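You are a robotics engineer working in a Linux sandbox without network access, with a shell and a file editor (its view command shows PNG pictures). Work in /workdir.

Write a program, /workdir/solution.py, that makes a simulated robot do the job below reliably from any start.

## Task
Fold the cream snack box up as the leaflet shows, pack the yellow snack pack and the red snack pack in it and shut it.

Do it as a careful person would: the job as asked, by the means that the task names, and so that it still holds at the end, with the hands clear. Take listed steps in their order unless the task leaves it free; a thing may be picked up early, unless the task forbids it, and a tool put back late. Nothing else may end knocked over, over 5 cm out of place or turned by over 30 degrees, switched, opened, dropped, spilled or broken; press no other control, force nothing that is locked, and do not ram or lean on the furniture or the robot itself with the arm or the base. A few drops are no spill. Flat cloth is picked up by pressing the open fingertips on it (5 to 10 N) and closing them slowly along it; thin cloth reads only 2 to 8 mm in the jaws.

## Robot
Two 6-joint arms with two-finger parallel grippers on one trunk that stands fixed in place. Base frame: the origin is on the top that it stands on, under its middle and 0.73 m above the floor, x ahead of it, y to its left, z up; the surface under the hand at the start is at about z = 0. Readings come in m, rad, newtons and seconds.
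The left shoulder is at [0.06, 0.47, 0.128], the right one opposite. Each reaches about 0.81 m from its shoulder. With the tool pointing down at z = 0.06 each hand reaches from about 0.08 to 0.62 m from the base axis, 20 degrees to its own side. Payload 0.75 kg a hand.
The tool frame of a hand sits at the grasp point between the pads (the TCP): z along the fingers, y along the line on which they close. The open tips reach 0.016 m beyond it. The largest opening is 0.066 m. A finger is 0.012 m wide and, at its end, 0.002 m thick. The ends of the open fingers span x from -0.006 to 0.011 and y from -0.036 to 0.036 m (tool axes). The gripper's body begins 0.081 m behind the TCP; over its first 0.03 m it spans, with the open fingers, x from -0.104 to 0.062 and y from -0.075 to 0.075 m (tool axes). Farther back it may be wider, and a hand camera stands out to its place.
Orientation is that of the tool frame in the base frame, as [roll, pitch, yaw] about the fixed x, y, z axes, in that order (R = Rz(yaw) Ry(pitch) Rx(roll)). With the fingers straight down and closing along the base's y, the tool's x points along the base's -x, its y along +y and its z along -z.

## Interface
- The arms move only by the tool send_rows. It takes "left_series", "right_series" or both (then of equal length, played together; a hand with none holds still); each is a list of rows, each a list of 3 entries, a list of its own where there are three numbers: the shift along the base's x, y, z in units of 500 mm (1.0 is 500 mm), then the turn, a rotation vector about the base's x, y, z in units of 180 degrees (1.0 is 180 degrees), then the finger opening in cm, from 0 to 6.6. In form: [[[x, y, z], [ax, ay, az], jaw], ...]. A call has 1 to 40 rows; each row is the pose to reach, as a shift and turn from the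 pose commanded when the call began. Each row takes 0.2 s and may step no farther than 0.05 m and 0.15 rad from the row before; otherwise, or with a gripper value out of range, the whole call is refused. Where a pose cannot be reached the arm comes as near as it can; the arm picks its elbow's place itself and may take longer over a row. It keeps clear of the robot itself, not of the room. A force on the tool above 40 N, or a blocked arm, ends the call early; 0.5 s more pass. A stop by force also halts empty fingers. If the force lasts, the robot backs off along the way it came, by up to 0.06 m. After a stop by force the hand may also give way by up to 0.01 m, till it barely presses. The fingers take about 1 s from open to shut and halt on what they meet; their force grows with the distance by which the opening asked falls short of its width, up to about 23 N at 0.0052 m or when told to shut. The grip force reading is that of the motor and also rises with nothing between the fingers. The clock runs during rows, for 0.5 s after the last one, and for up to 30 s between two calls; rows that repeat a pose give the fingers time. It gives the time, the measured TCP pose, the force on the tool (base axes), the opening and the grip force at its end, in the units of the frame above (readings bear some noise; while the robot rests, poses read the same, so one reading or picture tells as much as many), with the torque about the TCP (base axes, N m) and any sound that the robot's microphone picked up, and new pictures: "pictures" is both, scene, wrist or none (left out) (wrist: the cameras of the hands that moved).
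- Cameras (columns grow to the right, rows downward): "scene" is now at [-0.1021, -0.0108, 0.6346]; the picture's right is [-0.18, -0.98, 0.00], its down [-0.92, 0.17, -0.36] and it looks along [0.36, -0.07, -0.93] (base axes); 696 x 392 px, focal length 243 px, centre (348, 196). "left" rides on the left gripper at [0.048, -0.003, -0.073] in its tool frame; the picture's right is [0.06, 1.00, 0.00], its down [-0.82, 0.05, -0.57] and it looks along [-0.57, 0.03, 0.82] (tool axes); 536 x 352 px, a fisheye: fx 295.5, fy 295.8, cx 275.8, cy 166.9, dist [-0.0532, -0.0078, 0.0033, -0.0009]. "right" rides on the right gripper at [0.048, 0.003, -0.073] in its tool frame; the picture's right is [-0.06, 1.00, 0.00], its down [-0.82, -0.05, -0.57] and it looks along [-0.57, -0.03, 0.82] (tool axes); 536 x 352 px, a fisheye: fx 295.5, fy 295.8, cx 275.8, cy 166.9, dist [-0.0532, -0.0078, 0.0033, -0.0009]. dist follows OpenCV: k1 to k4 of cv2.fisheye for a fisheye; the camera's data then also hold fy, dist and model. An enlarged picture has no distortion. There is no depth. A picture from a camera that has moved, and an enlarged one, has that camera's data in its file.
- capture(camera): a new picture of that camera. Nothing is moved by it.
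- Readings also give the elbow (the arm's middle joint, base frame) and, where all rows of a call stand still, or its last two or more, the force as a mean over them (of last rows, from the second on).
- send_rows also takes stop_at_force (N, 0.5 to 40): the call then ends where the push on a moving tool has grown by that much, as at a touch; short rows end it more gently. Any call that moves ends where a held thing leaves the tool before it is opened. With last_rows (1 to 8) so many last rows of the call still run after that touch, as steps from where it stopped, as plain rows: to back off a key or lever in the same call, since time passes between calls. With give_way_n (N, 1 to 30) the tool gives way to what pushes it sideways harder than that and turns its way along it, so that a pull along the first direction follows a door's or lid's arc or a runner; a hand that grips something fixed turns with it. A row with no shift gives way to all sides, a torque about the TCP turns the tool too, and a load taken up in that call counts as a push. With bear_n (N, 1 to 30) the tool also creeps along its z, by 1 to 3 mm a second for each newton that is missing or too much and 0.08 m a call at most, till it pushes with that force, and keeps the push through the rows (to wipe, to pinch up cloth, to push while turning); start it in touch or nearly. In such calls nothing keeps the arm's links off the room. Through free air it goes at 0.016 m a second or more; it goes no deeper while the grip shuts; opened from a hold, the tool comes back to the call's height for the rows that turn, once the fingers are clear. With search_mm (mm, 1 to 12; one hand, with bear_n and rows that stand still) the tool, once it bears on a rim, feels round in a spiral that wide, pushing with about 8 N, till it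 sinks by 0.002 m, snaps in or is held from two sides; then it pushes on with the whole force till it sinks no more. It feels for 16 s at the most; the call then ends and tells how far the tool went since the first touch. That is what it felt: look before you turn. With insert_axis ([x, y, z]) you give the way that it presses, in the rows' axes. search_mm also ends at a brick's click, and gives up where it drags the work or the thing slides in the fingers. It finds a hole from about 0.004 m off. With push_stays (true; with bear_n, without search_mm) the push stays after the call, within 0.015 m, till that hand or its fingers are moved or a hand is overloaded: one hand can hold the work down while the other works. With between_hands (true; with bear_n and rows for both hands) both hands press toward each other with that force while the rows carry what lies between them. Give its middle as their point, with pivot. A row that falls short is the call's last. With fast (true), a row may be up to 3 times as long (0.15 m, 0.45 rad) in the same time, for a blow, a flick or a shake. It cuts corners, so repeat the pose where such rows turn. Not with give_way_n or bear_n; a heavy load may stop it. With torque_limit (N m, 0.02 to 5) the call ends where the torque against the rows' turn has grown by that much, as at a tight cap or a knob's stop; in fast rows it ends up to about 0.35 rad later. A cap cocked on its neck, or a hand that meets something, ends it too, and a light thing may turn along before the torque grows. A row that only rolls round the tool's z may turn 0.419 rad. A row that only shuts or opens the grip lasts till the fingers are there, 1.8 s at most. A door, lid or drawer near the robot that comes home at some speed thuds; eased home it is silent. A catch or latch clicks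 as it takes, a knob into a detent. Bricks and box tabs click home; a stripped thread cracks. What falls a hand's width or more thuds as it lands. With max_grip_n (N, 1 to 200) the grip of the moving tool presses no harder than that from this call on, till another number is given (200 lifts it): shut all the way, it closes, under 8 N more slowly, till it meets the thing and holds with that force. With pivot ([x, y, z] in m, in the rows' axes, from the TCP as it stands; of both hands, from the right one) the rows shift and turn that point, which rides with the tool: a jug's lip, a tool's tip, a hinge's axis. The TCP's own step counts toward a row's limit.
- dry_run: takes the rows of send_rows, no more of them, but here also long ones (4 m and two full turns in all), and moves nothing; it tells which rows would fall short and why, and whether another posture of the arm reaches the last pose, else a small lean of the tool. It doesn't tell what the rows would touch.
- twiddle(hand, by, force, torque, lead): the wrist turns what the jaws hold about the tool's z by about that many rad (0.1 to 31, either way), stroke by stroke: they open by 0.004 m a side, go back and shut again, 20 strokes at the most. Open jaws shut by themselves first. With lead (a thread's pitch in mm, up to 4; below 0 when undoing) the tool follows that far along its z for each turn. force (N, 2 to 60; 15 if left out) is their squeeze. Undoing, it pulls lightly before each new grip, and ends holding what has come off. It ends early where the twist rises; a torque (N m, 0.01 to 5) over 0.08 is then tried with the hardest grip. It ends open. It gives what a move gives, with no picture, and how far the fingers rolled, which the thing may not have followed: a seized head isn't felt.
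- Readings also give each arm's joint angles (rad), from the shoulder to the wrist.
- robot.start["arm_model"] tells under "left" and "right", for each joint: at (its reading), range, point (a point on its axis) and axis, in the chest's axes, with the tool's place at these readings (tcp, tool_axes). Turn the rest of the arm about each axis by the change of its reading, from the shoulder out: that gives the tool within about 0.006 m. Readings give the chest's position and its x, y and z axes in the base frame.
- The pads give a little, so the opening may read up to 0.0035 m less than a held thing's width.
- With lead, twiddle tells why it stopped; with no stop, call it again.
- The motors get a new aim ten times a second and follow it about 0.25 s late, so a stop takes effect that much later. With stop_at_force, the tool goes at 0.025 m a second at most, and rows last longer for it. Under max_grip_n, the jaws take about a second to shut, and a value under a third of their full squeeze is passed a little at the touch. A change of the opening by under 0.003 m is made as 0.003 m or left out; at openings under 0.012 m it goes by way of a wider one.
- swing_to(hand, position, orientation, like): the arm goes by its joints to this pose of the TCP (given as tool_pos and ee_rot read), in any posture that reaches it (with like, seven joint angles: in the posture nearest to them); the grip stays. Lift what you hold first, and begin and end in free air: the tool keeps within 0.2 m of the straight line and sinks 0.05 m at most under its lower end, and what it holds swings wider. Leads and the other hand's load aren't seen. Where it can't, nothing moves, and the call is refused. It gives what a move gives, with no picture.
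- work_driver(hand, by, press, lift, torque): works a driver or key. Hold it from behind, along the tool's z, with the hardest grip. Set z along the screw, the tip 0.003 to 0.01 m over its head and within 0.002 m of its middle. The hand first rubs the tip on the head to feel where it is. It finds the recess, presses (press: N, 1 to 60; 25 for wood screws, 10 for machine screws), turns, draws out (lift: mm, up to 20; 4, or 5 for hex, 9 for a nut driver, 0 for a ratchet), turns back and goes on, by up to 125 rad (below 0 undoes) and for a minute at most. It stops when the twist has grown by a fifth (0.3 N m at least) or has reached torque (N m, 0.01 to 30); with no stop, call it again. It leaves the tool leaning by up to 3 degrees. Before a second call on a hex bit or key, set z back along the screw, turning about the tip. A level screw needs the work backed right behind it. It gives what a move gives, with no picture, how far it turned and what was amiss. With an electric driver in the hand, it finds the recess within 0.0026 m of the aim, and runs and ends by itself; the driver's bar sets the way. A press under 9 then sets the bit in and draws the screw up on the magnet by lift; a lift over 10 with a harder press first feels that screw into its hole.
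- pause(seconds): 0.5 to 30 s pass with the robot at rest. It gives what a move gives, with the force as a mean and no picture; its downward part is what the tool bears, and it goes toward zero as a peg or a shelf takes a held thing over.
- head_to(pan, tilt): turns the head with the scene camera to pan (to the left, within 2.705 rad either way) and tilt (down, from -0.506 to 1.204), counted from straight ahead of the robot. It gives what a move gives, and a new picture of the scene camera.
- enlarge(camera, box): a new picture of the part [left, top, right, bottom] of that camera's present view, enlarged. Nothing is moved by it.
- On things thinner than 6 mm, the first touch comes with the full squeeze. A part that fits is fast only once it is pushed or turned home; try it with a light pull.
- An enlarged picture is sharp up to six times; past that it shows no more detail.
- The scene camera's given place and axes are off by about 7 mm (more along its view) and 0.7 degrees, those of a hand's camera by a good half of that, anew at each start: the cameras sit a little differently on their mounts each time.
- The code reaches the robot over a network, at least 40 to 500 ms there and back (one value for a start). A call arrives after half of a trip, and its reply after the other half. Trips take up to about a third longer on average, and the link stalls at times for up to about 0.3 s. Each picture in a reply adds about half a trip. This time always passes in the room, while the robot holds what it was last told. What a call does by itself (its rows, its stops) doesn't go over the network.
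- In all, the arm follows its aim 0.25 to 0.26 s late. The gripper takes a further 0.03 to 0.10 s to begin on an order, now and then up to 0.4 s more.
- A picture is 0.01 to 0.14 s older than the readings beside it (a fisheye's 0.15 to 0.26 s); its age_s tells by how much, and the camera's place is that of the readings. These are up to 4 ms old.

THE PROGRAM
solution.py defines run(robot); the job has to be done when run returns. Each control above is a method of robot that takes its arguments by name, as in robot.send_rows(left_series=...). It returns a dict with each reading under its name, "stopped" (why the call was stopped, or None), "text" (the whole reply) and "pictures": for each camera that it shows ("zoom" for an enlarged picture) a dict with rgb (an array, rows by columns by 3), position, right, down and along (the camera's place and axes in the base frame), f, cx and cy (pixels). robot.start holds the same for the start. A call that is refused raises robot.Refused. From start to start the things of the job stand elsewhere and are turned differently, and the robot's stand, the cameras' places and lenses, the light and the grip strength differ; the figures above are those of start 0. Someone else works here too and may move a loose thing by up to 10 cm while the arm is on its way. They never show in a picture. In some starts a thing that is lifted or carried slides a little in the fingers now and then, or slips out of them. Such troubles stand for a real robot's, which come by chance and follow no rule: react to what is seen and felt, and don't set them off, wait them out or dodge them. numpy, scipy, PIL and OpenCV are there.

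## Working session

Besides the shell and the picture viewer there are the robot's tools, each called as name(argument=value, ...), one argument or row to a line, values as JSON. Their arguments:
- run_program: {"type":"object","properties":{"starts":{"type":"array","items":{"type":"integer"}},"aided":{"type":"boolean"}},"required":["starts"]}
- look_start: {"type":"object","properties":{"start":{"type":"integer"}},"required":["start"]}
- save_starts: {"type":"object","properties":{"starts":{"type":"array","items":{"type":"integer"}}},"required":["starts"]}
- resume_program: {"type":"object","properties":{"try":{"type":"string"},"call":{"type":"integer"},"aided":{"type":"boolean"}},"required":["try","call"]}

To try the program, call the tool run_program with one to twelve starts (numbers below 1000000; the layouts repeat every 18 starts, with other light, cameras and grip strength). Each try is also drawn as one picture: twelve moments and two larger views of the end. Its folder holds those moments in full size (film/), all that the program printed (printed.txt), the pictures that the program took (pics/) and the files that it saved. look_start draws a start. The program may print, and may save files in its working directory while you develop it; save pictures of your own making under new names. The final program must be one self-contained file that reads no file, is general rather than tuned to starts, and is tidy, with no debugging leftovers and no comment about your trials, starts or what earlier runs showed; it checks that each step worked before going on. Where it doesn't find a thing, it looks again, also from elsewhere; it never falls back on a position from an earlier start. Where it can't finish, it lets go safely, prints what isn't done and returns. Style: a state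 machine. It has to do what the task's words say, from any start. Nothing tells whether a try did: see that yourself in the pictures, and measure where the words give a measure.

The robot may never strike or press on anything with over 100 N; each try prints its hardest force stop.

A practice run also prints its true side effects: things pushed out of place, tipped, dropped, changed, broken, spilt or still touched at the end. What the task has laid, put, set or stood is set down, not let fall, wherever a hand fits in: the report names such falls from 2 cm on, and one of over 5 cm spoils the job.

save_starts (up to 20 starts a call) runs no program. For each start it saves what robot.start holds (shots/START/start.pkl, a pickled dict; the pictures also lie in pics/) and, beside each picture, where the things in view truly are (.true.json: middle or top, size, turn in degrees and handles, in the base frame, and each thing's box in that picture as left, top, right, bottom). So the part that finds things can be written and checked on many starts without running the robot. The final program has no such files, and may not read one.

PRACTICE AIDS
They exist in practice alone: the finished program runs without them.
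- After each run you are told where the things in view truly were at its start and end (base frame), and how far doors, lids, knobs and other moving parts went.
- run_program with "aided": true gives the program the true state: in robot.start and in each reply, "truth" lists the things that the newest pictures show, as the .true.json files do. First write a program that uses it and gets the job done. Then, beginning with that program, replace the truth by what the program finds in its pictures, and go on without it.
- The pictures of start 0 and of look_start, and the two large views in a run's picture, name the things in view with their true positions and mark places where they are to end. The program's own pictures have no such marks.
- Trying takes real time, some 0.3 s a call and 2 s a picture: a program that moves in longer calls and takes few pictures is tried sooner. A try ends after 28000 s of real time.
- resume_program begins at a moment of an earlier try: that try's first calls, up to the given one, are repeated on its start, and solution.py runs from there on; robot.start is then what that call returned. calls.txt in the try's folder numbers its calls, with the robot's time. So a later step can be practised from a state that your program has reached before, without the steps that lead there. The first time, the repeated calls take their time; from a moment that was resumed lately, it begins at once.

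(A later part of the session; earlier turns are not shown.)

```bash
cd /workdir && cat src/b_rig.py src/c_plan.py
```

```text
# ---------------------------------------------------------------- moving the arms

JOINT_STIFFNESS = np.array([110, 265, 227, 75, 120, 30.])
OPEN = .066


class Way:
    """A pose of a hand, its opening, and the force that it is to push with there."""

    def __init__(self, p=None, R=None, width=None, force=None):
        self.p, self.R, self.width, self.force = p, R, width, force


class Arm:
    """One arm, driven in true coordinates: offsets, sag, friction and spring are fed forward."""

    def __init__(self, rig, side):
        self.rig, self.side = rig, side
        self.offset, self.shift = np.zeros(6), np.zeros(3)
        self.width = self.opening()
        self.forget()

    def reading(self):
        r = self.rig.reply
        R = Rotation.from_euler('xyz', r[self.side + '_ee_rot']).as_matrix()
        return np.array(r[self.side + '_tool_pos']), R

    def joints(self):
        p, R = self.reading()
        return solve(self.side, p + R[:, 2] * TIP, R)

    def pose_at(self, q):
        *_, p, R = links(self.side, q + self.offset)
        return p + self.shift, R

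    def joints_for(self, p, R):
        return solve(self.side, p - self.shift, R) - self.offset

    def pose(self):
        return self.pose_at(self.joints())

    def opening(self):
        return self.rig.reply[self.side + '_grip_width']

    def felt(self):
        return np.array(self.rig.reply[self.side + '_ft_force'])

    def droop(self, q):
        """By how much the joints sag under the arm's weight, and by how much friction holds them back."""
        elbow, wrist, tip, _ = links(self.side, q)
        elbow, wrist, tip = (np.array([elbow, wrist, tip]) - SHOULDER[self.side]) @ [np.cos(q[0]), np.sin(q[0]), 0]
        return np.radians([[0, 2.55 * wrist, .25 + 1.15 * (tip - elbow), 0, 1.2 * (tip - wrist), 0],
                           [.2, max(.2, 1.55 * wrist - .05), .46, .19, .17, .32]])

    def aim(self, q):
        *_, p, R = links(self.side, q)
        return p - R[:, 2] * TIP, R

    def halted(self):
        """After a stop the robot aims at the pose that it then measured; the arm has sagged since."""
        q = self.joints()
        sag, friction = self.droop(q)
        self.sent = self.aim(q - np.sign(sag) * np.maximum(np.abs(sag) - friction, 0))

    def forget(self):
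        self.halted()
        self.p, self.R = self.pose()
        self.force, self.bias, self.heading = np.zeros(3), np.zeros(6), np.zeros(6)

    def command(self, q, force):
        sag, friction = self.droop(q)
        spring = jacobian(self.side, q)[:3].T @ force / JOINT_STIFFNESS
        return self.aim(q - sag + friction * self.heading + spring + self.bias)

    def rows(self, ways, step):
        rows, last = [], self.joints_for(self.p, self.R)
        for way in ways:
            p, R, width, force = (old if new is None else new for old, new in zip(
                (self.p, self.R, self.width, self.force), (way.p, way.R, way.width, way.force)))
            rotation = rotvec(R @ self.R.T)
            n = 1 if step is None else int(max(np.linalg.norm(p - self.p) / step, np.linalg.norm(rotation) / .1,
                                               np.linalg.norm(force - self.force) / 8) - 1e-6) + 1
            for t in np.arange(1, n + 1) / n:
                q = self.joints_for(self.p + (p - self.p) * t, matrix(rotation * t) @ self.R)
                self.heading = np.clip(self.heading + (q - last) / np.radians(.15), -1, 1)
                rows.append((*self.command(q, self.force + (force - self.force) * t),
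                             self.width + (width - self.width) * t if width else 0.))
                last = q
            self.p, self.R, self.width, self.force = p, R, width, force
        return rows

    def move(self, ways, **options):
        return self.rig.move({self: ways}, **options)

    def go(self, p=None, R=None, width=None, force=None, **options):
        return self.move([Way(p, R, width, force)], **options)

    def settle(self, tolerance=1.5 * MM, tries=3):
        """Take out what the joints still lack of the commanded pose."""
        for _ in range(tries):
            if np.linalg.norm(self.pose()[0] - self.p) < tolerance:
                break
            error = self.joints_for(self.p, self.R) - self.joints()
            off = np.abs(error) > np.radians(.08)
            self.bias = np.clip(self.bias + .7 * error * off, -.05, .05)
            self.heading = np.where(off, np.sign(error), self.heading)
            self.go()


class Rig:
    """The robot: both arms and the latest readings."""

    def __init__(self, robot):
        self.robot, self.reply, self.clicks = robot, robot.start, 0
        self.left, self.right = self.arms = Arm(self, 'left'), Arm(self, 'right')

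    def other(self, arm):
        return self.right if arm is self.left else self.left

    def call(self, name, **arguments):
        reply = getattr(self.robot, name)(**arguments)
        if 'left_tool_pos' in reply:
            self.reply = reply
        self.clicks += 'click' in reply['text']
        return reply

    def move(self, ways, step=.02, carrying=False, **options):
        """Play ways of one arm or both; with step None, row for row as they are given.

        Card that leaves the fingers stops the robot too; that counts only while `carrying`.
        """
        planned = {arm: arm.rows(path, step) for arm, path in ways.items()}
        goals = [{arm: path[min(i, len(path) - 1)] for arm, path in planned.items()}
                 for i in range(max(map(len, planned.values())))]
        for _ in range(len(goals) + 20):
            rows = self.short_steps(goals)
            batch, goals = rows[:20], rows[20:]
            reply = self.call('send_rows', **options, **{arm.side + '_series': [
                [((p - arm.sent[0]) / .5).tolist(), (rotvec(R @ arm.sent[1].T) / np.pi).tolist(),
                 float(np.clip(width * 100, 0, 6.6))] for p, R, width in (row[arm] for row in batch)] for arm in ways})
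            stop = reply['stopped'] or ('a pose was out of reach' if 'out of reach' in reply['text'] else '')
            for arm in ways:
                arm.sent = batch[-1][arm][:2]
                if stop:
                    arm.halted()
            if 'left the tool' in stop and not carrying:
                row = re.search(r'row (\d+)', stop)
                goals = batch[min(int(row[1]) if row else 0, len(batch) - 1):] + goals
            elif stop:
                break
            elif not goals:
                return reply
        for arm in ways:
            arm.forget()
        raise Retry(stop)

    @staticmethod
    def short_steps(goals):
        rows, last = [], {arm: arm.sent for arm in goals[0]}
        for goal in goals:
            change = {arm: (p - last[arm][0], rotvec(R @ last[arm][1].T)) for arm, (p, R, _) in goal.items()}
            n = int(max(max(np.linalg.norm(s) / .048, np.linalg.norm(r) / .145) for s, r in change.values())) + 1
            rows += [{arm: (last[arm][0] + shift * t, matrix(rotation * t) @ last[arm][1], goal[arm][2])
                      for arm, (shift, rotation) in change.items()} for t in np.arange(1, n + 1) / n]
            last = goal
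        return rows


# ---------------------------------------------------------------- keeping clear
# Arms are rows of spheres; everything else is a solid: (centre, axes, half sizes).

FINGER = np.array([(5, 15, 9), (9, 32, 14), (14, 52, 19), (16, 75, 22)]) * MM
BODY = np.array([(0, y, -104, 22) for y in (-56, -28, 0, 28, 56)] + [
    (46, 0, -92, 22), (35, 0, -122, 20), (-82, 0, -138, 30), (-45, 0, -130, 25),
    (0, 0, -135, 36), (0, 0, -172, 36), (0, 0, -210, 38)]) * MM
FOREARM_AT, UPPER_AT = np.linspace(.13, 1, 7)[:, None], np.array([[.5], [.75]])
RADII = np.r_[np.repeat(FINGER[:, 2], 2), BODY[:, 3], [.035] * len(FOREARM_AT), [.05] * len(UPPER_AT)]
FINGER_ENDS, HAND_SPHERES = 6, 2 * len(FINGER) + len(BODY)


def spheres(side, q, width):
    elbow, wrist, tip, R = links(side, q)
    local = np.vstack([[(0, s * (width / 2 + y), -d) for y, d, _ in FINGER for s in (1, -1)], BODY[:, :3]])
    elbow, wrist = elbow[..., None, :], wrist[..., None, :]
    return np.concatenate([tip[..., None, :] + local @ np.swapaxes(R, -1, -2), wrist + (elbow - wrist) * FOREARM_AT,
                           SHOULDER[side] + (elbow - SHOULDER[side]) * UPPER_AT], -2)


def distance(points, solids):
    """From each point to the nearest solid; below zero inside it."""
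    nearest = np.full(points.shape[:-1], np.inf)
    for centre, axes, size in solids:
        d = np.abs((points - centre) @ axes) - size
        nearest = np.minimum(nearest, np.linalg.norm(np.maximum(d, 0), axis=-1) + np.minimum(d.max(-1), 0))
    return nearest


def post(x, y, radius, top):
    """An upright octagonal post, as two slabs that cross and two more between them."""
    return [(np.array([x, y, top / 2 - .05]), about(2, k * np.pi / 4), np.array([radius, radius * .414, top / 2 + .05]))
            for k in range(4)]


def robot_solids():
    solids = post(0, 0, .053, .06) + [(Z * .1, np.eye(3), np.array([.03, .03, .1])),
                                      (np.array([-.05, 0, .37]), turn(Y, -11.5), np.array([.016, .016, .26]))]
    for x, y, _ in SHOULDER.values():
        solids += post(x, y, .102, .025) + [(np.array([x, y, .06]), np.eye(3), np.array([.062, .062, .1])),
                                            (np.array([x - .14, y, .02]), np.eye(3), np.array([.07, .055, .06]))]
    return solids


ROBOT = robot_solids()


def room(points, solids, skip=0):
    """The least gap between the spheres of an arm, but for the first few, and the solids."""
    return (distance(points[..., skip:, :], solids) - RADII[skip:]).min(-1)


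def fixed_room(points, solids):
    """The least gap to the table, the robot's own body and the things that are to stay put."""
    table = (points[..., FINGER_ENDS:, 2] - RADII[FINGER_ENDS:]).min(-1)
    body = (distance(points[..., :-len(UPPER_AT), :], ROBOT) - RADII[:-len(UPPER_AT)]).min(-1)
    return np.minimum.reduce([table + 10 * MM, body, room(points, solids)])


def between(a, b):
    """The least gap between two arms."""
    d = np.linalg.norm(a[..., :, None, :] - b[..., None, :, :], axis=-1) - RADII[:, None] - RADII
    return d.min((-1, -2))


def strain(q):
    """How awkward a posture is: 0 at ease, 1 and more near a limit or with the arm straight."""
    over = np.stack([(q[..., 1] - .95) / .2, (.85 - q[..., 2]) / .4, (q[..., 2] - 2.5) / .4, (np.abs(q[..., 3]) - 1.3) / .9,
                     (.6 - q[..., 4]) / .35, (q[..., 4] - 1.9) / .22, (np.abs(q[..., 5]) - 2.2) / .65], -1)
    return np.maximum(over, 0).max(-1)


def crowding(gap, ample=.025):
    """The cost of a gap: nothing where it is ample, 1 at a fifth of that, and steeply more below."""
    return (np.maximum(ample - gap, 0) / (.8 * ample)) ** 3


class Choice:
    """The ways in which one arm could pass some points with a fixed tool orientation, and their costs.

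    `keys` are (point, box) pairs: the box as it then stands. Fingers may touch the `touched` panels.
    """

    def __init__(self, arm, keys, tools, width, solids, touched, cost=0., keep=25):
        tools = np.array(tools)
        points = np.array([np.broadcast_to(key[0], (len(tools), 3)) for key in keys])
        turned = np.array([key[2] @ tools if len(key) > 2 else tools for key in keys])
        q = solve(arm.side, np.concatenate([points, points[:1] + HOVER * Z]), np.concatenate([turned, turned[:1]]))
        cost = cost + 2 * strain(q).max(0) ** 3
        fit = np.flatnonzero(cost < max(3, np.sort(cost)[:keep][-1] + 1e-9))
        at = spheres(arm.side, q[:, fit], width)
        cost = cost[fit] + crowding(fixed_room(at, solids).min(0))
        rest = [name for name in PANELS if name not in touched]
        cost += crowding(np.min([np.minimum(room(s, box.solids(rest)) + 5 * MM, room(s, box.solids(touched), FINGER_ENDS + 2))
                                 for s, (_, box, *_) in zip(at, keys)], 0), .015)
        best = np.argsort(cost)[:keep]
        self.arm, self.cost, self.index, self.tools, self.spheres = arm, cost[best], fit[best], tools[fit[best]], at[:, best]


HOVER = .07


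def pair(first, second, together=False):
    """The cheapest (cost, i, j) of two arms' choices; `together` if they pass their keys in step."""
    a, b = first.spheres[:, :, None, :HAND_SPHERES + 2], second.spheres[:, None, :, :HAND_SPHERES + 2]
    r = RADII[:HAND_SPHERES + 2]
    gap = np.min([(np.linalg.norm(s[..., None, :] - t[..., None, :, :], axis=-1) - r[:, None] - r).min((-1, -2))
                  for s, t in (zip(a, b) if together else itertools.product(a, b[:1]))], 0)
    cost = first.cost[:, None] + second.cost + crowding(gap, .035)
    i, j = np.unravel_index(np.argmin(cost), cost.shape)
    return cost[i, j], i, j


def leaning(arm, p, tilts=(0, 15, 30, 42, 52), rolls=(-120, -80, -40, 0, 40, 80, 120)):
    """Orientations of a hand that is used as a plain poker, and their tilts."""
    home = unit((SHOULDER[arm.side] - p) * [1, 1, 0])
    down = frame(-Z, np.cross(home, Z))
    ways = [(tilt, azimuth, roll) for tilt in tilts for azimuth in (range(-120, 180, 30) if tilt else [0]) for roll in rolls]
    tools = [turn(np.cross(Z, turn(Z, azimuth) @ home), tilt) @ turn(Z, roll) @ down for tilt, azimuth, roll in ways]
    return np.array(tools), np.array(ways, float)


def astride(outward, alongs, leans):
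    """Orientations with the jaws across a crease: tilted along it, and leaning outward from it."""
    ways = list(itertools.product((1, -1), alongs, leans))
    crease = np.cross(outward, Z)
    tools = [turn(crease, -lean) @ turn(outward, along) @ frame(-Z, outward * flip) for flip, along, lean in ways]
    return np.array(tools), np.array(ways, float)
```

```bash
cd /workdir && cat src/f_hands.py src/g_fold.py
```

```text
# ---------------------------------------------------------------- what the hands do

PARKED = np.array([0, -.1, 1.4, 0, 1.8, 0])
HOLD_FORCE = 20


def finger(R, width=0., side=None):
    """The four corners of a fingertip from the hand's point, and the edges that rise from them.

    Shut, both fingers count as one; of open ones, that on the given side.
    """
    faces = ((-2 * MM, -.445), (2 * MM, .445))
    if width:
        faces = np.sign(R[:, 1] @ side) * np.array([(width / 2 - .75 * MM, .0875), (width / 2 + 1.25 * MM, .445)])
    corners = np.array([(x * 6 * MM, y, 0) for x in (1, -1) for y, _ in faces])
    edges = np.array([(x * .36, slope, -1) for x in (1, -1) for _, slope in faces])
    return corners @ R.T, edges @ R.T


def behind_edge(panel, along, tip, outward, depth, short=0.):
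    """Where the hand is when its finger, `depth` past the free edge, bears on the panel from outside."""
    corners, edges = tip
    slope = -(edges @ outward) / edges[:, 2]
    i = np.argmax(slope - .02 * corners[:, 2] / MM)
    flank = unit(Z - outward * slope[i])
    down = flank if flank @ panel.inner > 0 else panel.out
    return panel.at(along, panel.high[1] - short, -CARD / 2) - down * depth - corners[i]


def behind_face(panel, along, out, tip):
    """Where the hand is when its fingertip is over this point of the outer face and bears on it."""
    corners, edges = tip
    p = panel.at(along, out) - corners.mean(0)
    return p + panel.inner * short_of(panel, p, tip)


def short_of(panel, p, tip):
    """How far a finger of the hand at p is from the panel's outer face."""
    corners, edges = tip
    local = ((p + corners + edges * np.arange(0, 70, 2)[:, None, None] * MM).reshape(-1, 3) - panel.origin) @ panel.axes
    over = np.all((local[:, :2] > panel.low) & (local[:, :2] < panel.high), 1)
    return -local[over if over.any() else slice(4), 2].max() - CARD / 2


def sole(tip):
    """How far the lowest corner of a fingertip lies under the hand's point."""
    return -tip[0][:, 2].min()


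class Hands:
    """Moves that the steps are made of. `box` and `solids` are kept up by looking."""

    def __init__(self, rig):
        self.rig, self.box, self.solids = rig, None, []

    def gap(self, arm, q, width):
        other = self.rig.other(arm)
        at = spheres(arm.side, q, width)
        solids = self.solids + (self.box.solids() if self.box else [])
        return np.minimum(fixed_room(at, solids), between(at, spheres(other.side, other.joints(), other.width)))

    def travel(self, arm, goal, width):
        """Take an arm through free air to these joint angles, by the clearest of a few routes."""
        start = arm.joints_for(arm.p, arm.R)

        def raised(q, by):
            return q - np.array([0, 1, -.3, 0, -.3, 0]) * by

        def path(route):
            return np.vstack([np.linspace(a, b, int(np.abs(b - a).max() / .075) + 2)[1:] for a, b in zip(route, route[1:])])

        def cost(route):
            q = path(route)
            return crowding(self.gap(arm, q, max(width, arm.width)), .05).mean() * len(q) + .01 * len(q)

        routes = [[start, goal]]
        for a, b in itertools.product((0, .25, .5), repeat=2):
            routes.append([start, raised(start, a), raised(goal, b), goal])
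        routes += [[start, raised(start, a), np.r_[q0, PARKED[1:]], raised(goal, b), goal]
                   for a, b, q0 in itertools.product((0, .25), (0, .25), (start[0], goal[0]))]
        arm.bias = np.zeros(6)
        arm.move([Way(*arm.pose_at(q), width, np.zeros(3)) for q in path(min(routes, key=cost))], step=None)

    def hover(self, arm, p, R, width=0., height=HOVER):
        self.travel(arm, arm.joints_for(p + Z * height, R), width)

    def park(self, arm):
        """Put an arm out of the head camera's way, and tell the robot anew where it is to be."""
        if np.abs(arm.joints_for(arm.p, arm.R) - PARKED).max() > 1e-4:
            self.travel(arm, PARKED, arm.width)
            p, R = arm.sent
            self.rig.call('swing_to', hand=arm.side, position=p.tolist(),
                          orientation=Rotation.from_matrix(R).as_euler('xyz').tolist())

    def press(self, arm, p, force, tip=None):
        """Set a fingertip down with the hand over the surface point p; tell how much too high it reads."""
        p = p + Z * sole(tip or finger(arm.R))
        arm.move([Way(p + Z * 8 * MM), Way(p + Z * 3 * MM), Way(p, force=-Z * force)])
        for _ in range(4):
            if arm.felt()[2] > .6 * force:
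                return arm.pose()[0][2] - p[2]
            arm.go(arm.p - Z * 2.5 * MM)
        raise Retry('the fingertips met nothing')

    def lift_off(self, arm, height=HOVER):
        p = arm.pose()[0]
        while height > .01 and strain(arm.joints_for(p + Z * height, arm.R)) > .9:
            height -= .01
        arm.bias = np.zeros(6)
        arm.move([Way(p + Z * 3 * MM, force=np.zeros(3)), Way(p + Z * height)])

    def cast(self, strokes, touched, spots):
        """Choose who pushes, how and where, and who holds the floor down at which spot.

        A stroke is (label, keys, tools for an arm, width); a spot is (x, y, cost).
        """
        best = (np.inf,)
        states = [key[1] for key in strokes[0][1]]
        for pusher in self.rig.arms:
            pushes = [(label, Choice(pusher, keys, tools, width, self.solids, touched, cost))
                      for label, keys, family, width in strokes for tools, cost in [family(pusher)]]
            pushes = [(label, push) for label, push in pushes if push.cost[0] < min(best[0], 50)]
            for x, y, extra in spots if pushes else []:
                p, holder = self.box.at(x, y, 3), self.rig.other(pusher)
                tools, ways = leaning(holder, p)
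                hold = Choice(holder, [(p, box) for box in states], tools, 0., self.solids, ['floor'],
                              extra + .15 * (ways[:, 0] / 45) ** 2 + .03 * np.abs(ways[:, 2]) / 90)
                for label, push in pushes:
                    cost, i, j = pair(push, hold)
                    if cost < best[0]:
                        best = cost, label, pusher, push.tools[i], holder, p, hold.tools[j]
        return best

    def take_up(self, plan, start, width=0.):
        """Bring both hands over their places and hold the floor down."""
        _, _, pusher, R, holder, spot, holding = plan
        self.hover(holder, spot, holding)
        self.hover(pusher, start, R, width)
        self.confirm()
        self.press(holder, spot, HOLD_FORCE)

    def leave(self, plan):
        for arm in plan[2], plan[4]:
            self.lift_off(arm)
        for arm in plan[2], plan[4]:
            self.park(arm)


# ---------------------------------------------------------------- folding

HOOK, WIDE = .05, .064
FRONT = ['front wall', 'wall top', 'inner wall']


def grid(xs, ys, best, weight=.1):
    return [(x, y, weight * np.hypot(x - best[0], y - best[1]) / 50) for x in xs for y in ys]


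def across(outward, leans, best, weight=.15):
    """A family of orientations with the jaws across a crease, cheapest at the best lean."""
    tools, ways = astride(outward, (-44, -32, -18, 0, 18, 32, 44), leans)
    return lambda arm: (tools, .2 * (ways[:, 1] / 45) ** 2 + weight * np.abs(ways[:, 2] - best) / 15)


class Folder(Hands):
    ROWS, PARTS = 8, 2

    def plan_lift(self, shares, angle, alongs, spots):
        """Plan to raise a flat row of panels by its free edge; `shares` tells how the creases part the bend."""
        last = list(shares)[-1]
        states = [self.box.bent({name: share * t for name, share in shares.items()}) for t in (0, angle / 2, angle)]
        outward = states[0][last].out
        strokes = [(along, [(box[last].at(along, box[last].high[1], .004) + outward * (gap - HOOK / 2), box)
                            for box, gap in zip(states, (.008, 0, 0))], across(outward, (8, 14), 8), HOOK)
                   for along in alongs]
        return self.cast(strokes, self.family(list(shares)[0]), spots)

    @staticmethod
    def family(name):
        return [name] + [n for child in PANELS if PANELS[child][0] == name for n in Folder.family(child)]

    def lift(self, plan, shares, angle, push, tabs=0.):
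        """Push a fingertip against the edge of flat card and raise it by friction."""
        _, along, pusher, R, holder, *_ = plan
        last = list(shares)[-1]

        def bent(t):
            return self.box.bent({name: share * t for name, share in shares.items()})[last]

        outward = bent(0).out
        tip = finger(R, HOOK, outward)
        first = behind_edge(bent(0), along, tip, outward, 0., tabs)
        start = (first + outward * 9 * MM) * [1, 1, 0]
        self.take_up(plan, start, HOOK)
        rise = Z * self.press(pusher, start, 6, tip)
        edge = first * [1, 1, 0] + Z * sole(tip)
        self.rig.move({pusher: [Way(edge + outward * 5 * MM + rise, force=-outward * push / 3 - Z * 4),
                                Way(edge + rise, force=-outward * push * .8 - Z * 3),
                                Way(edge + rise, force=-outward * push - Z * 2)],
                       holder: [Way(force=holder.force + outward * push * t) for t in (.1, .3, .5)]}, step=None)
        self.note('pushed', pusher)
        for part in np.array_split(np.linspace(0, 1, self.ROWS + 1)[1:], self.PARTS):
            pusher.move([Way(behind_edge(bent(t * angle), along, tip, outward, 0., tabs) + edge - first + rise,
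                             force=-outward * push) for t in part], step=None)
            self.note('lift%.1f' % (part[-1] * angle), pusher)
        here = pusher.pose()[0]
        self.rig.move({pusher: [Way(here, force=np.zeros(3)), Way(edge + outward * 12 * MM + Z * (here[2] - edge[2]) * .6)],
                       holder: [Way(force=-Z * HOLD_FORCE)]}, step=.01)
        self.leave(plan)

    def plan_ear(self, name, angle=155):
        now = self.box.angles[name]
        side, end, _ = name.split()
        states = [self.box.bent({name: t}) for t in np.linspace(now, angle, 4)]
        strokes = []
        for facing in (8, 22):
            outward = unit(-self.box.bent({name: facing})[name].inner * [1, 1, 0])
            keys = [(box[name].at(0, .042, -gap) * [1, 1, 0] + Z * .018 - outward * WIDE / 2, box)
                    for box, gap in zip(states, (.014, .008, .014, .02))]
            strokes.append((outward, keys, across(outward, (0, 8, 16), 4), WIDE))
        y = 1 if end == 'front' else -1
        spots = grid([-SIDES[side] * x for x in (-20, 15, 50)], [y * v for v in (-40, 5, 50)], (0, 0), .05)
        return self.cast(strokes, [name, f'{side} side'], spots)

    def fold_ear(self, plan, name, angle):
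        """Carry an ear round its upright crease, pushing low so that the side stays as it stands."""
        _, outward, pusher, R, *_ = plan
        now, tip = self.box.angles[name], finger(R, WIDE, outward)

        def way(t, force):
            panel = self.box.bent({name: t})[name]
            up = np.sign(panel.along[2])
            slant = R[:, 2] @ panel.out / -R[2, 2]
            p = behind_face(panel, -up * 13 * MM, np.clip(.042 + .014 * slant, .03, .05), tip)
            return Way(p + Z * max(0, 11 * MM + sole(tip) - p[2]), force=panel.inner * force)

        start = way(now, 0).p - self.box[name].inner * 12 * MM
        self.take_up(plan, start, WIDE)
        pusher.go(start)
        for part in np.array_split(np.linspace(now, angle, 21), self.PARTS):
            pusher.move([way(t, np.interp(t - now, (0, 20, 150), (0, 1.5, 4))) for t in part], step=None)
            self.note('ear%d' % part[-1], pusher)
        self.rig.call('pause', seconds=5)
        self.note('held', pusher)
        pusher.move([way(t, 0) for t in np.linspace(angle, 60, 10)], step=None)
        self.leave(plan)

    def through(self, names, keys, step=5):
        """The box at short steps while the named creases go from their present angles through the keys."""
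        keys = np.array([[self.box.angles[name] for name in names], *keys], float)
        rows = [np.linspace(a, b, int(np.abs(b - a).sum() / step) + 2)[1:] for a, b in zip(keys, keys[1:])]
        return [self.box.bent(dict(zip(names, row))) for row in np.vstack([keys[:1], *rows])]

    def plan_raise(self, names, keys, alongs, spots):
        last, states = names[-1], self.through(names, keys)
        outward = self.box.R @ np.r_[PANELS[last][2], 0]
        picks = [states[i] for i in np.linspace(0, len(states) - 1, 4).astype(int)]
        strokes = [(along, [(box[last].at(along, box[last].high[1] - .01) + outward * (gap - HOOK / 2), box)
                            for box, gap in zip(picks, (.018, .008, .004, 0))], across(outward, (8, 16) if self.box.angles[names[0]] < 20 else (-4, 6, 16), 12), HOOK)
                   for along in alongs]
        return self.cast(strokes, self.family(names[0]), spots)

    def raise_up(self, plan, names, keys, pushes, hold, short=0., jam=0, step=5, edgewise=11):
        """Hook a finger under an edge that stands a little and carry it up and over."""
        _, along, pusher, R, holder, *_ = plan
        last, states = names[-1], self.through(names, keys, step)
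        outward = self.box.R @ np.r_[PANELS[last][2], 0]
        tip = finger(R, HOOK, outward)
        edge = self.box[last]
        first = min(edge.at(0, edge.high[1] - short, -CARD / 2)[2], 16 * MM)
        now = sum(self.box.angles[name] for name in names)

        def way(box, load=1.):
            panel, t = box[last], sum(box.angles[name] for name in names)
            p = behind_edge(panel, along, tip, outward, np.interp(t, (45, 75), (first, 16 * MM)), short)
            push = np.interp(t, *pushes)
            force = panel.inner * push * np.interp(t - now, (0, 20), (.25, 1)) - panel.out * np.interp(t, (40, 100), (edgewise, 0))
            return Way(p + rise, force=force * load)

        rise = np.zeros(3)
        start = way(self.box).p + outward * 10 * MM
        self.take_up(plan, start, HOOK)
        if first < 14 * MM:
            rise = Z * self.press(pusher, start * [1, 1, 0], 5, tip)
            pusher.go(way(self.box).p + outward * 3 * MM, force=-outward * 6 - Z * 4)
        else:
            pusher.go(start)
        self.note('hooked', pusher)
        for part in np.array_split(states, self.PARTS):
            pusher.move([way(box) for box in part], step=None)
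            self.note('raise%s' % [int(part[-1].angles[n]) for n in names], pusher)
        if jam:
            goal = way(states[-1])
            pusher.go(force=goal.force * jam / pushes[1][-1])
            for _ in range(10):
                self.note('jam', pusher)
                if (pusher.pose()[0] - goal.p) @ unit(goal.force) > 2 * MM:
                    break
                self.rig.call('pause', seconds=.5)
            pusher.move([goal])
        self.rig.call('pause', seconds=hold)
        self.note('held', pusher)
        back = [states[-1].bent({name: states[-1].angles[name] * t for name in names}) for t in np.linspace(1, .45, 10)]
        pusher.move([way(box, load) for box, load in zip(back, np.linspace(.6, 0, len(back)))], step=None)
        self.leave(plan)

    def rolled(self):
        """The box, and the lean of the jaws, while the front is rolled over."""
        states = self.through(FRONT, [(91, 20, 18), (90, 75, 20), (90, 90, 30), (90, 90, 62)], 8)
        bends = [sum(box.angles[name] for name in FRONT) for box in states]
        return states, bends, [turn(self.box.R @ X, lean) for lean in np.interp(bends, (185, 212, 240), (18, 0, -17))]

    def plan_roll(self):
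        states, _, leans = self.rolled()
        outward = -self.box.R @ Y
        keys = [(states[i]['inner wall'].at(0, .032, -.004) + lean @ outward * half, states[i], lean)
                for i, half in zip(np.linspace(0, len(states) - 1, 4).astype(int), (.04, .028, .022, .016)) for lean in [leans[i]]]
        return self.cast([(None, keys, across(outward, (0,), 0), .04)], FRONT + ['left front ear', 'right front ear'],
                         grid((-40, 0, 40), (20, 55), (0, 40)))

    def roll(self, plan):
        """Push the inner wall over with one finger, catch the front wall with the other, and pinch them together."""
        _, _, pusher, upright, *_ = plan
        outward, ways = -self.box.R @ Y, []
        for box, bend, lean in zip(*self.rolled()):
            R, inner, width, reach = lean @ upright, box['inner wall'], .056, np.interp(bend, (190, 240), (.035, .041))
            for _ in range(3 if bend > 170 else 0):
                p = behind_face(inner, 0, reach, finger(R, width, -outward))
                width -= short_of(box['front wall'], p, finger(R, width, outward))
            width = min(.056, width + np.interp(bend, (170, 200), (.016, 0)))
            force = inner.inner * np.interp(bend, (90, 140, 185, 205), (1, 6, 7, 0)) - Z * np.interp(bend, (185, 205), (0, 8))
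            ways.append(Way(behind_face(inner, 0, reach, finger(R, width, -outward)), R, width, force))
        start = ways[0].p + outward * 12 * MM
        self.take_up(plan[:3] + (ways[0].R,) + plan[4:], start, .056)
        pusher.go(start)
        pusher.move(ways, step=None)
        self.note('roll', pusher)
        pusher.settle()
        pusher.bias = np.zeros(6)
        pusher.go(pusher.pose()[0], force=-Z * 3)
        self.note('eased', pusher)
        pusher.go(width=0.)
        self.rig.call('pause', seconds=1)
        self.note('pinch', pusher)
        clicks = self.rig.clicks
        for lean in 10, 15:
            if self.rig.clicks == clicks:
                pusher.go(pusher.pose()[0] + outward * 2 * MM, upright, force=-Z * 3)
                pusher.go(pusher.pose()[0], turn(self.box.R @ X, -lean) @ upright, force=-Z * 10)
                self.note('rocked', pusher)
        pusher.go(force=np.zeros(3), width=.03)
        self.leave(plan)

    def plan_drag(self, goal):
        """Plan to slide the box with a fingertip on each of two panels that lie flat."""
        states = [self.box, self.between(goal, .5), goal]
        flat = {name for name in PANELS if self.box.corners([name])[:, 2].max() < 6 * MM}
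        spots = [(x, y) for name, ys in (('inner wall', [-168]), ('floor', [-45, 45]), ('lid', [170, 230]))
                 if name in flat for y in ys for x in (-50, 50)]
        choices = {}
        for arm, spot in itertools.product(self.rig.arms, spots):
            tools, ways = leaning(arm, self.box.at(*spot), rolls=(-80, -40, 0, 40, 80))
            choices[arm, spot] = Choice(arm, [(box.at(*spot, 3), box) for box in states], tools, 0., self.solids, list(flat),
                                        .15 * (ways[:, 0] / 45) ** 2 + .03 * np.abs(ways[:, 2]) / 90, keep=10)
        best = (np.inf,)
        for a, b in itertools.permutations(spots, 2):
            left, right = choices[self.rig.left, a], choices[self.rig.right, b]
            cost, i, j = pair(left, right, together=True)
            cost += .1 * (150 / np.hypot(*np.subtract(a, b))) ** 2
            if cost < best[0]:
                best = cost, {self.rig.left: (a, left.tools[i]), self.rig.right: (b, right.tools[j])}
        return best

    def between(self, goal, t):
        centre = self.box.centre + (goal.centre - self.box.centre) * t
        return self.box.placed(*centre[:2], self.box.yaw + wrap(goal.yaw - self.box.yaw) * t)

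    def drag(self, goal):
        _, grips = self.plan_drag(goal)
        for arm, (spot, R) in grips.items():
            self.hover(arm, self.box.at(*spot, 3), R)
        self.confirm()
        for arm, (spot, R) in grips.items():
            self.press(arm, self.box.at(*spot, 3), 7)
        ways = {}
        n = int(max(np.linalg.norm(goal.at(*spot) - self.box.at(*spot)) for spot, _ in grips.values()) / .008) + 2
        for arm, (spot, _) in grips.items():
            shifts = [self.between(goal, t).at(*spot) - self.box.at(*spot) for t in np.linspace(0, 1, n + 1)]
            ways[arm] = [Way(arm.p + b, force=arm.force + unit(b - a + Z * 1e-9) * 4) for a, b in zip(shifts, shifts[1:])]
        self.rig.move(ways, step=None)
        self.box = goal
        self.rig.move({arm: [Way(arm.pose()[0], force=-Z * 5), Way(force=np.zeros(3)), Way(arm.pose()[0] + Z * HOVER)]
                       for arm in grips})
        for arm in grips:
            self.park(arm)
```

```bash
cd /workdir && cat src/h_lid.py dev/hook.py dev/off.py dev/e33.py dev/e29.py dev/e27.py dev/e25.py mk.sh lg.sh
```

```text
# ---------------------------------------------------------------- the lid's wings and flap

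LID = ['back wall', 'lid', 'lid flap', 'left lid wing', 'right lid wing']


def endwise(outward, normal, end, tilts, best):
    """A family of orientations with the jaws on either face, pointing at a crease or tilted towards its end."""
    ways = np.array(list(itertools.product((1, -1), tilts)), float)
    tools = np.array([frame(-outward * np.cos(t) - end * np.sin(t), normal * flip)
                      for flip, t in zip(ways[:, 0], np.radians(ways[:, 1]))])
    return lambda arm: (tools, .15 * np.abs(np.abs(ways[:, 1]) - best) / 15)


class Lidder(Folder):
    def reaches(self, name):
        """From which end a flap of the lid is taken, at which tilts, and where along its crease."""
        if name == 'lid flap':
            return self.box[name].along, (-40, -20, 0, 20, 40), 0, (0., -.04, .04)
        sign = np.sign(self.box[name].along @ self.box['lid'].out)
        return self.box['lid'].out, (35, 50, 62, 74), 40, (sign * .04,)

    def swung(self, name, angle):
        """The box with a flap at this angle, and the turn that takes the flap there."""
        box = self.box.bent({name: angle})
        return box, box[name].axes @ self.box[name].axes.T

    def plan_twist(self, name, angle):
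        panel = self.box[name]
        end, tilts, best, alongs = self.reaches(name)
        states = [self.swung(name, t) for t in np.linspace(self.box.angles[name], angle, 4)]
        strokes = [(along, [(panel.at(along, .055) + end * .02, self.box, np.eye(3))]
                    + [(box[name].at(along, .016), box, R) for box, R in states],
                    endwise(panel.out, panel.inner, end, tilts, best), .02) for along in alongs]
        return self.cast(strokes, LID, grid((-50, 0, 50), (-50, 0, 40), (0, 0), .05))

    def twist(self, plan, name, angle):
        """Take a flap between the fingers and turn it about its crease."""
        _, along, pusher, R, *_ = plan

        def way(t, width, back=0.):
            box, rotation = self.swung(name, t)
            return Way(box[name].at(along, .014) - rotation @ R[:, 2] * back, rotation @ R, width)

        now = self.box.angles[name]
        self.take_up(plan, way(now, 0, .06).p, .04)
        pusher.move([way(now, .04, .06), way(now, .04), way(now, .006)])
        self.note('taken', pusher)
        for part in np.array_split(np.linspace(now, angle, 25), self.PARTS):
            pusher.move([way(t, .006) for t in part], step=None)
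            self.note('twist%d' % part[-1], pusher)
        self.rig.call('pause', seconds=4)
        rest = .6 * (angle - 20)
        pusher.go(width=.016)
        pusher.move([way(t, .016) for t in np.linspace(angle, rest, 8)] + [way(rest, .03), way(rest, .03, .06)])
        self.leave(plan)

    def crimping(self, name, angle, flip=1):
        """Poses and openings that keep one pad on a standing flap's edge and the other behind the lid."""
        box = self.box.bent({'back wall': self.box.angles['back wall'] + 5})
        flat, now, ways = box.bent({name: 0})[name], self.box.angles[name], []
        end = box['lid'].out
        along = np.sign(flat.along @ end) * .036
        for t in np.linspace(now, angle, 17):
            b = np.radians(np.interp(t, (50, 65, 100, 118), (48, 52, 76, 90)))
            line, side = flat.out * np.cos(b) + flat.inner * np.sin(b), flat.out * np.sin(b) - flat.inner * np.cos(b)
            edge = box.bent({name: t})[name].at(0, flat.high[1], -CARD / 2) - flat.origin
            rim = max(edge @ side - 10 * MM, -.032)
            front = edge @ line if rim < edge @ side else (rim * np.tan(np.radians(t)) - CARD / 2 / np.cos(np.radians(t)))
            back = (rim * np.cos(b) - CARD / 2) / np.sin(b)
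            ways.append(Way(flat.at(along, 0) + side * (rim + 6 * MM) + line * (front + back) / 2,
                            frame(-end - side * .36, line * flip), front - back - np.interp(t, (now, now + 8, 125, 150), (0, .006, .005, 0))))
        return ways

    def plan_crimp(self, name, angle):
        ways = self.crimping(name, angle)[::4]
        states = [self.box.bent({name: t}) for t in np.linspace(self.box.angles[name], angle, len(ways))]
        keys = [(way.p, box, way.R @ ways[0].R.T) for way, box in zip(ways, states)]
        tools = np.array([ways[0].R, ways[0].R * [-1, -1, 1]])
        return self.cast([(None, keys, lambda arm: (tools, 0.), .05)], LID, grid((-50, 0, 50), (-50, 0, 40), (0, 40), .1))

    def crimp(self, plan, name, angle):
        """Take a standing flap's edge and the lid between the pads, and roll it over while they close."""
        _, _, pusher, R, holder, *_ = plan
        lid = self.box['lid']
        ways = self.crimping(name, angle, np.sign(R[:, 1] @ lid.inner))
        start = ways[0].p + R[:, 1] * np.sign(R[:, 1] @ lid.inner) * (OPEN - ways[0].width) / 2
        above = start + lid.out * .031
        self.take_up(plan, above + lid.out * .05 - lid.inner * .024, OPEN)
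        pusher.move([Way(above + lid.out * .05 - lid.inner * .024), Way(above - lid.inner * .024), Way(above)])
        self.note('behind', pusher)
        pusher.move([Way(start)], step=.01)
        self.note('astride', pusher)
        for part in np.array_split(np.arange(len(ways)), 8):
            pusher.move([ways[i] for i in part], step=None)
            self.note('crimp%d w%d' % (np.linspace(self.box.angles[name], angle, 17)[part[-1]], ways[part[-1]].width * 1e3), pusher)
        self.rig.call('pause', seconds=4)
        self.note('held', pusher)
        pusher.go(width=.02)
        pusher.move([Way(pusher.p + lid.inner * .012, width=OPEN), Way(pusher.p + lid.inner * .012 + lid.out * .08)])
        self.leave(plan)

    def carry(self, goal):
        """Slide the box by one of its walls."""
        states = [self.between(goal, t) for t in (0, .5, 1)]
        best = (np.inf,)
        for arm, name, along in itertools.product(self.rig.arms, ('front wall', 'left side', 'right side'), (0, -.05, .05)):
            tools, cost = across(-self.box[name].inner, (-10, 0, 10), 0)(arm)
            inset = .0034 * (name == 'front wall')
            choice = Choice(arm, [(box[name].at(along, .03, inset), box, box.R @ self.box.R.T) for box in states],
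                            tools, .03, self.solids, FRONT + [name], cost + 2 * abs(along), keep=1)
            if choice.cost[0] < best[0]:
                best = choice.cost[0], arm, name, (along, .03, inset), choice.tools[0]
        _, arm, name, grip, R = best
        self.hover(arm, self.box[name].at(*grip), R, .04)
        self.confirm()
        arm.go(self.box[name].at(*grip))
        arm.settle()
        arm.go(width=0.)
        arm.move([Way(box[name].at(*grip), box.R @ self.box.R.T @ R) for box in (self.between(goal, t) for t in np.linspace(0, 1, 16))])
        arm.settle()
        arm.go(width=.03)
        self.box = goal
        self.lift_off(arm)
        self.park(arm)


# ---- dev hook (truth)
import time as _t
np.set_printoptions(precision=1,suppress=True,linewidth=200)
LOG=open('log.txt','w')
def log(*a): print(*a,file=LOG,flush=True)
SG={'left':np.array([-1,1,1,-1,1,-1]),'right':np.ones(6)}
OFF={'left':np.radians([.62,.48,.05,-3.68,.9,.85]),'right':np.radians([-.7,-.12,.18,1.72,-3.01,-1.4])}
BASE={'left':np.array([-.2,-5.6,-2.3])/1000,'right':np.array([-10.6,.8,.5])/1000}
SHORT={'left side':'LS','right side':'RS','left front ear':'LF','right front ear':'RF','left back ear':'LB','right back ear':'RB','front wall':'F','wall top':'T','inner wall':'I','back wall':'B','lid':'L','lid flap':'P','left lid wing':'LW','right lid wing':'RW'}
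def tent(c,yaw):
    R=about(2,yaw);c=np.array([c[0],c[1],.1325])
    return [(c+R@Y*s*.0483,R@turn(X,s*20),np.array([.21,.003,.141])) for s in (1,-1)]
class Dev(Lidder):
    ZY=0;HIDE=();n=0;T={};A={}
    def start(s,resumed=False):
        call=s.rig.call
        def counted(name,**k):
            s.n+=1;r=call(name,**k)
            if r.get('stopped'): log('!!',s.n,r['stopped'])
            for l in r['text'].split('\n'):
                if 'click' in l or 'out of reach' in l or 'thud' in l or 'short' in l: log('TEXT',s.n,l[:200])
            return r
        s.rig.call=counted
        for a in s.rig.arms: a.offset=OFF[a.side]*SG[a.side];a.shift=BASE[a.side];a.forget()
        s.truth(s.rig.robot.start)
        if not resumed: s.truth(s.rig.call('head_to',pan=0,tilt=1.2))
        s.look()
        for a in s.rig.arms: s.park(a)
        s.look()
    def truth(s,r):
        seen={}
        for x in r.get('truth',[]):
            s.T[x['name']]=x
            if 'now' in x: s.A[x['name'][16:]]=seen[x['name'][16:]]=x['now']
        return s.state(seen)
    def state(s,seen=None):
        b=s.T.get('cream snack box');seen=s.A if seen is None else seen
        return ' '.join(('%s%.0f' if abs(seen[k])>10 else '%s%.1f')%(SHORT[k],seen[k]) for k in SHORT if abs(seen.get(k,0))>.3 and SHORT[k] not in s.HIDE)+(' @%d,%d,%d %d/%d'%(*np.array(b['centre'])*1000,b['yaw'],b['tilt']) if b else '')
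    def look(s):
        r=s.rig.call('capture',camera='scene');s.cam=r['pictures']['scene'];s.truth(r);b=s.T['cream snack box'];B=Box(*b['centre'][:2],np.radians(b['yaw']))
        t=s.state()
        s.box=Box(*b['centre'][:2],np.radians(b['yaw']),dict(s.A));log(s.n,'LOOK',t)
        l=s.T.get('box leaflet');s.solids=tent(l['centre'],np.radians(l['yaw'])) if l else []
        for k in('small board','red snack pack','yellow snack pack'):
            if k in s.T: t=s.T[k];s.solids.append((np.array(t['centre']),about(2,np.radians(t['yaw'])),np.array(t['size'])/2))
    def confirm(s): pass
    def leave(s,plan):
        for arm in plan[2],plan[4]: s.lift_off(arm)
        log('left',s.zoom())
        for arm in plan[2],plan[4]: s.park(arm)
    def preset(s,**k): s.A.update({n:k[v] for n,v in SHORT.items() if v in k})
    def zoom(s,p=None,half=110):
        c=s.rig.call('capture',camera='scene')['pictures']['scene'] if not hasattr(s,'cam') else s.cam;s.cam=c
        d=(s.box.at(0,s.ZY,s.ZY*.6) if p is None else p)-c['position'];u=np.array([c['cx'],c['cy']])+c['f']*np.array([d@c['right'],d@c['down']])/(d@c['along'])
        h=np.array([half,half*.563]);u=np.clip(u,h,[696,392]-h)
        return s.truth(s.rig.call('enlarge',camera='scene',box=[int(v) for v in (*(u-h),*(u+h))]))
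    def note(s,tag,a):
        p=a.pose()[0];R=s.box.R.T
        log(s.n,tag,a.side[0],R@(p-s.box.centre)*1e3,'e',R@(p-a.p)*1e3,'F',R@-a.felt(),'w%.0f g%.0f'%(a.opening()*1e3,s.rig.reply[a.side+'_gripper_force']),s.zoom())
    def tell(s,plan):
        c,label,p,R,h,spot,Rh=plan;B=s.box.R.T
        log('PLAN %.2f'%c,label,p.side,'z',(B@R[:,2]).round(2)*10,'x',(B@R[:,0]).round(2)*10,'hold',B@(spot-s.box.centre)*1e3,'z',(B@Rh[:,2]).round(2)*10);return plan
import pickle,types
exec(open('solution.py').read().split('def run(robot)')[0].replace("open('log.txt','w')","__import__('sys').stdout"))
def make(n=6):
    r=types.SimpleNamespace(start=pickle.load(open(f'shots/{n}/start.pkl','rb')));f=Dev(Rig(r));return f
TRAY=dict(zip(['left side','right side','left front ear','right front ear','left back ear','right back ear','front wall','wall top','inner wall'],[90,90,90,90,88,88,90,80,100]))
def run(robot):
    f=Dev(Rig(robot));f.preset(LS=90,RS=90,LF=90,RF=90,LB=88,RB=86,F=90,T=80,I=99,B=42,L=21,RW=65);f.start(True)
    f.HIDE='LB RB LF RF LS RS F T I'.split();f.PARTS=3;f.ZY=130
    name='right lid wing';f.crimp(f.tell(f.plan_crimp(name,160)),name,160);f.look()
    f.carry(f.box.placed(.19,-.06,np.radians(150)));f.look()
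    name='left lid wing';p=f.tell(f.plan_twist(name,125))
    f.twist(p,name,125);f.look()
    f.crimp(f.tell(f.plan_crimp(name,160)),name,160);f.look()
def run(robot):
    f=Dev(Rig(robot));f.preset(LS=88,RS=90,LF=94,RF=94,LB=88,RB=86,F=49,T=2.5,I=6.4);f.start(True)
    f.HIDE='LB RB LF RF LS RS'.split()
    plan=f.tell(f.plan_roll());_,_,pusher,upright,holder,*_=plan
    outward,ways=-f.box.R@Y,[];S=list(zip(*f.rolled()))
    for box,bend,lean in S:
        R,inner,width=lean@upright,box['inner wall'],.056;r=np.interp(bend,(190,240),(.035,.041))
        for _ in range(3 if bend>170 else 0):
            p=behind_face(inner,0,r,finger(R,width,-outward));width-=short_of(box['front wall'],p,finger(R,width,outward))
        width=min(.056,width+np.interp(bend,(170,200),(.016,0)))
        force=inner.inner*np.interp(bend,(90,140,180),(1,6,7))*np.interp(bend,(185,205),(1,0))-Z*np.interp(bend,(185,205,245),(0,8,11))
        ways.append(Way(behind_face(inner,0,r,finger(R,width,-outward)),R,width,force))
    start=ways[0].p+outward*.012
    f.take_up(plan[:3]+(ways[0].R,)+plan[4:],start,.056);pusher.go(start)
    n=max(i for i,s in enumerate(S) if s[1]<246)
    pusher.move(ways[:n+1],step=None);f.note('roll',pusher)
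    pusher.settle();f.note('settled',pusher)
    pusher.bias[:]=0;pusher.go(pusher.pose()[0],force=-Z*3);f.note('eased',pusher)
    pusher.go(width=0.);f.rig.call('pause',seconds=1);f.note('pinch',pusher)
    pusher.go(pusher.pose()[0]+outward*.002,upright);f.note('upright',pusher)
    for F in (8,14):
        pusher.go(pusher.pose()[0],force=-Z*F);f.note('down%d'%F,pusher)
    if not f.rig.clicks:
        pusher.go(pusher.pose()[0],turn(f.box.R@X,-10)@upright,force=-Z*10);f.note('tilt',pusher)
    pusher.go(width=.03);f.note('open',pusher)
    f.leave(plan);f.look()
    f.rig.call('pause',seconds=10);log(f.zoom(half=60))
def run(robot):
    f=Dev(Rig(robot));f.preset(LS=88,RS=90,LF=-18,RF=-23,LB=-18,RB=-23);f.start(True);f.PARTS=1
    for name in ('left back ear','right back ear'):
        f.fold_ear(f.tell(f.plan_ear(name)),name,157);f.look()
    f.drag(f.box.placed(.205,-.19,np.radians(165)));f.look()
    for name in ('left front ear','right front ear'):
        f.fold_ear(f.tell(f.plan_ear(name)),name,157);f.look()
    f.HIDE='LB RB'.split();f.PARTS=1
    for name,s in (('left side',-1),('right side',1)):
        keys=[(94,)]
        f.raise_up(f.tell(f.plan_raise([name],keys,(-.02,.02),grid([-s*x for x in (-15,15,45)],(-30,0,30),(0,0)))),[name],keys,((0,100),(4,4)),.5);f.look()
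    sh=dict(zip(FRONT,(0,.45,.55)))
    spots=grid((-30,0,30),(-30,10,50),(0,10))
    f.lift(f.tell(f.plan_lift(sh,22,(0,),spots)),sh,22,24,3*MM);f.look()
    if sum(f.box.angles[n] for n in FRONT)<2.5: return
    keys=[(20,10,14),(60,10,14),(92,12,14)];f.PARTS=3
    f.raise_up(f.tell(f.plan_raise(FRONT,keys,(0,),spots)),FRONT,keys,((0,100),(4,4.5)),3,3*MM);f.look()
    if f.box.angles['front wall']<35: return
    f.roll(f.tell(f.plan_roll()));f.look()
def run(robot):
    f=Dev(Rig(robot));f.preset(LS=81,RS=80);f.start(True)
    for name,s in (('left side',-1),('right side',1)):
        keys=[(60,),(149,)]
        f.box=f.box.bent({name:66})
        f.raise_up(f.tell(f.plan_raise([name],keys[1:],(-.045,0,.045),grid([-s*x for x in (-15,15,45)],(-50,0,50),(0,0)))),[name],keys[1:],((135,148),(8,10)),10,jam=20);f.look()
    for name in ('left back ear','right back ear'):
        f.fold_ear(f.tell(f.plan_ear(name)),name,145);f.look()
    f.drag(f.box.placed(.21,-.17,np.radians(165)));f.look()
    for name in ('left front ear','right front ear'):
        f.fold_ear(f.tell(f.plan_ear(name)),name,145);f.look()
#!/bin/bash
cd /workdir; cat src/[a-y]_*.py dev/hook.py dev/$1.py > solution.py
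#!/bin/bash
cd /workdir; R=${R:-$(ls -d runs/* | sort -V | tail -1)}; sed -E 's/ +/ /g; s/\[ /[/g; s/ \]/]/g' $R/log.txt | cut -c1-${W:-200} | tail -${N:-70}; tail -${P:-6} $R/printed.txt | cut -c1-200
```

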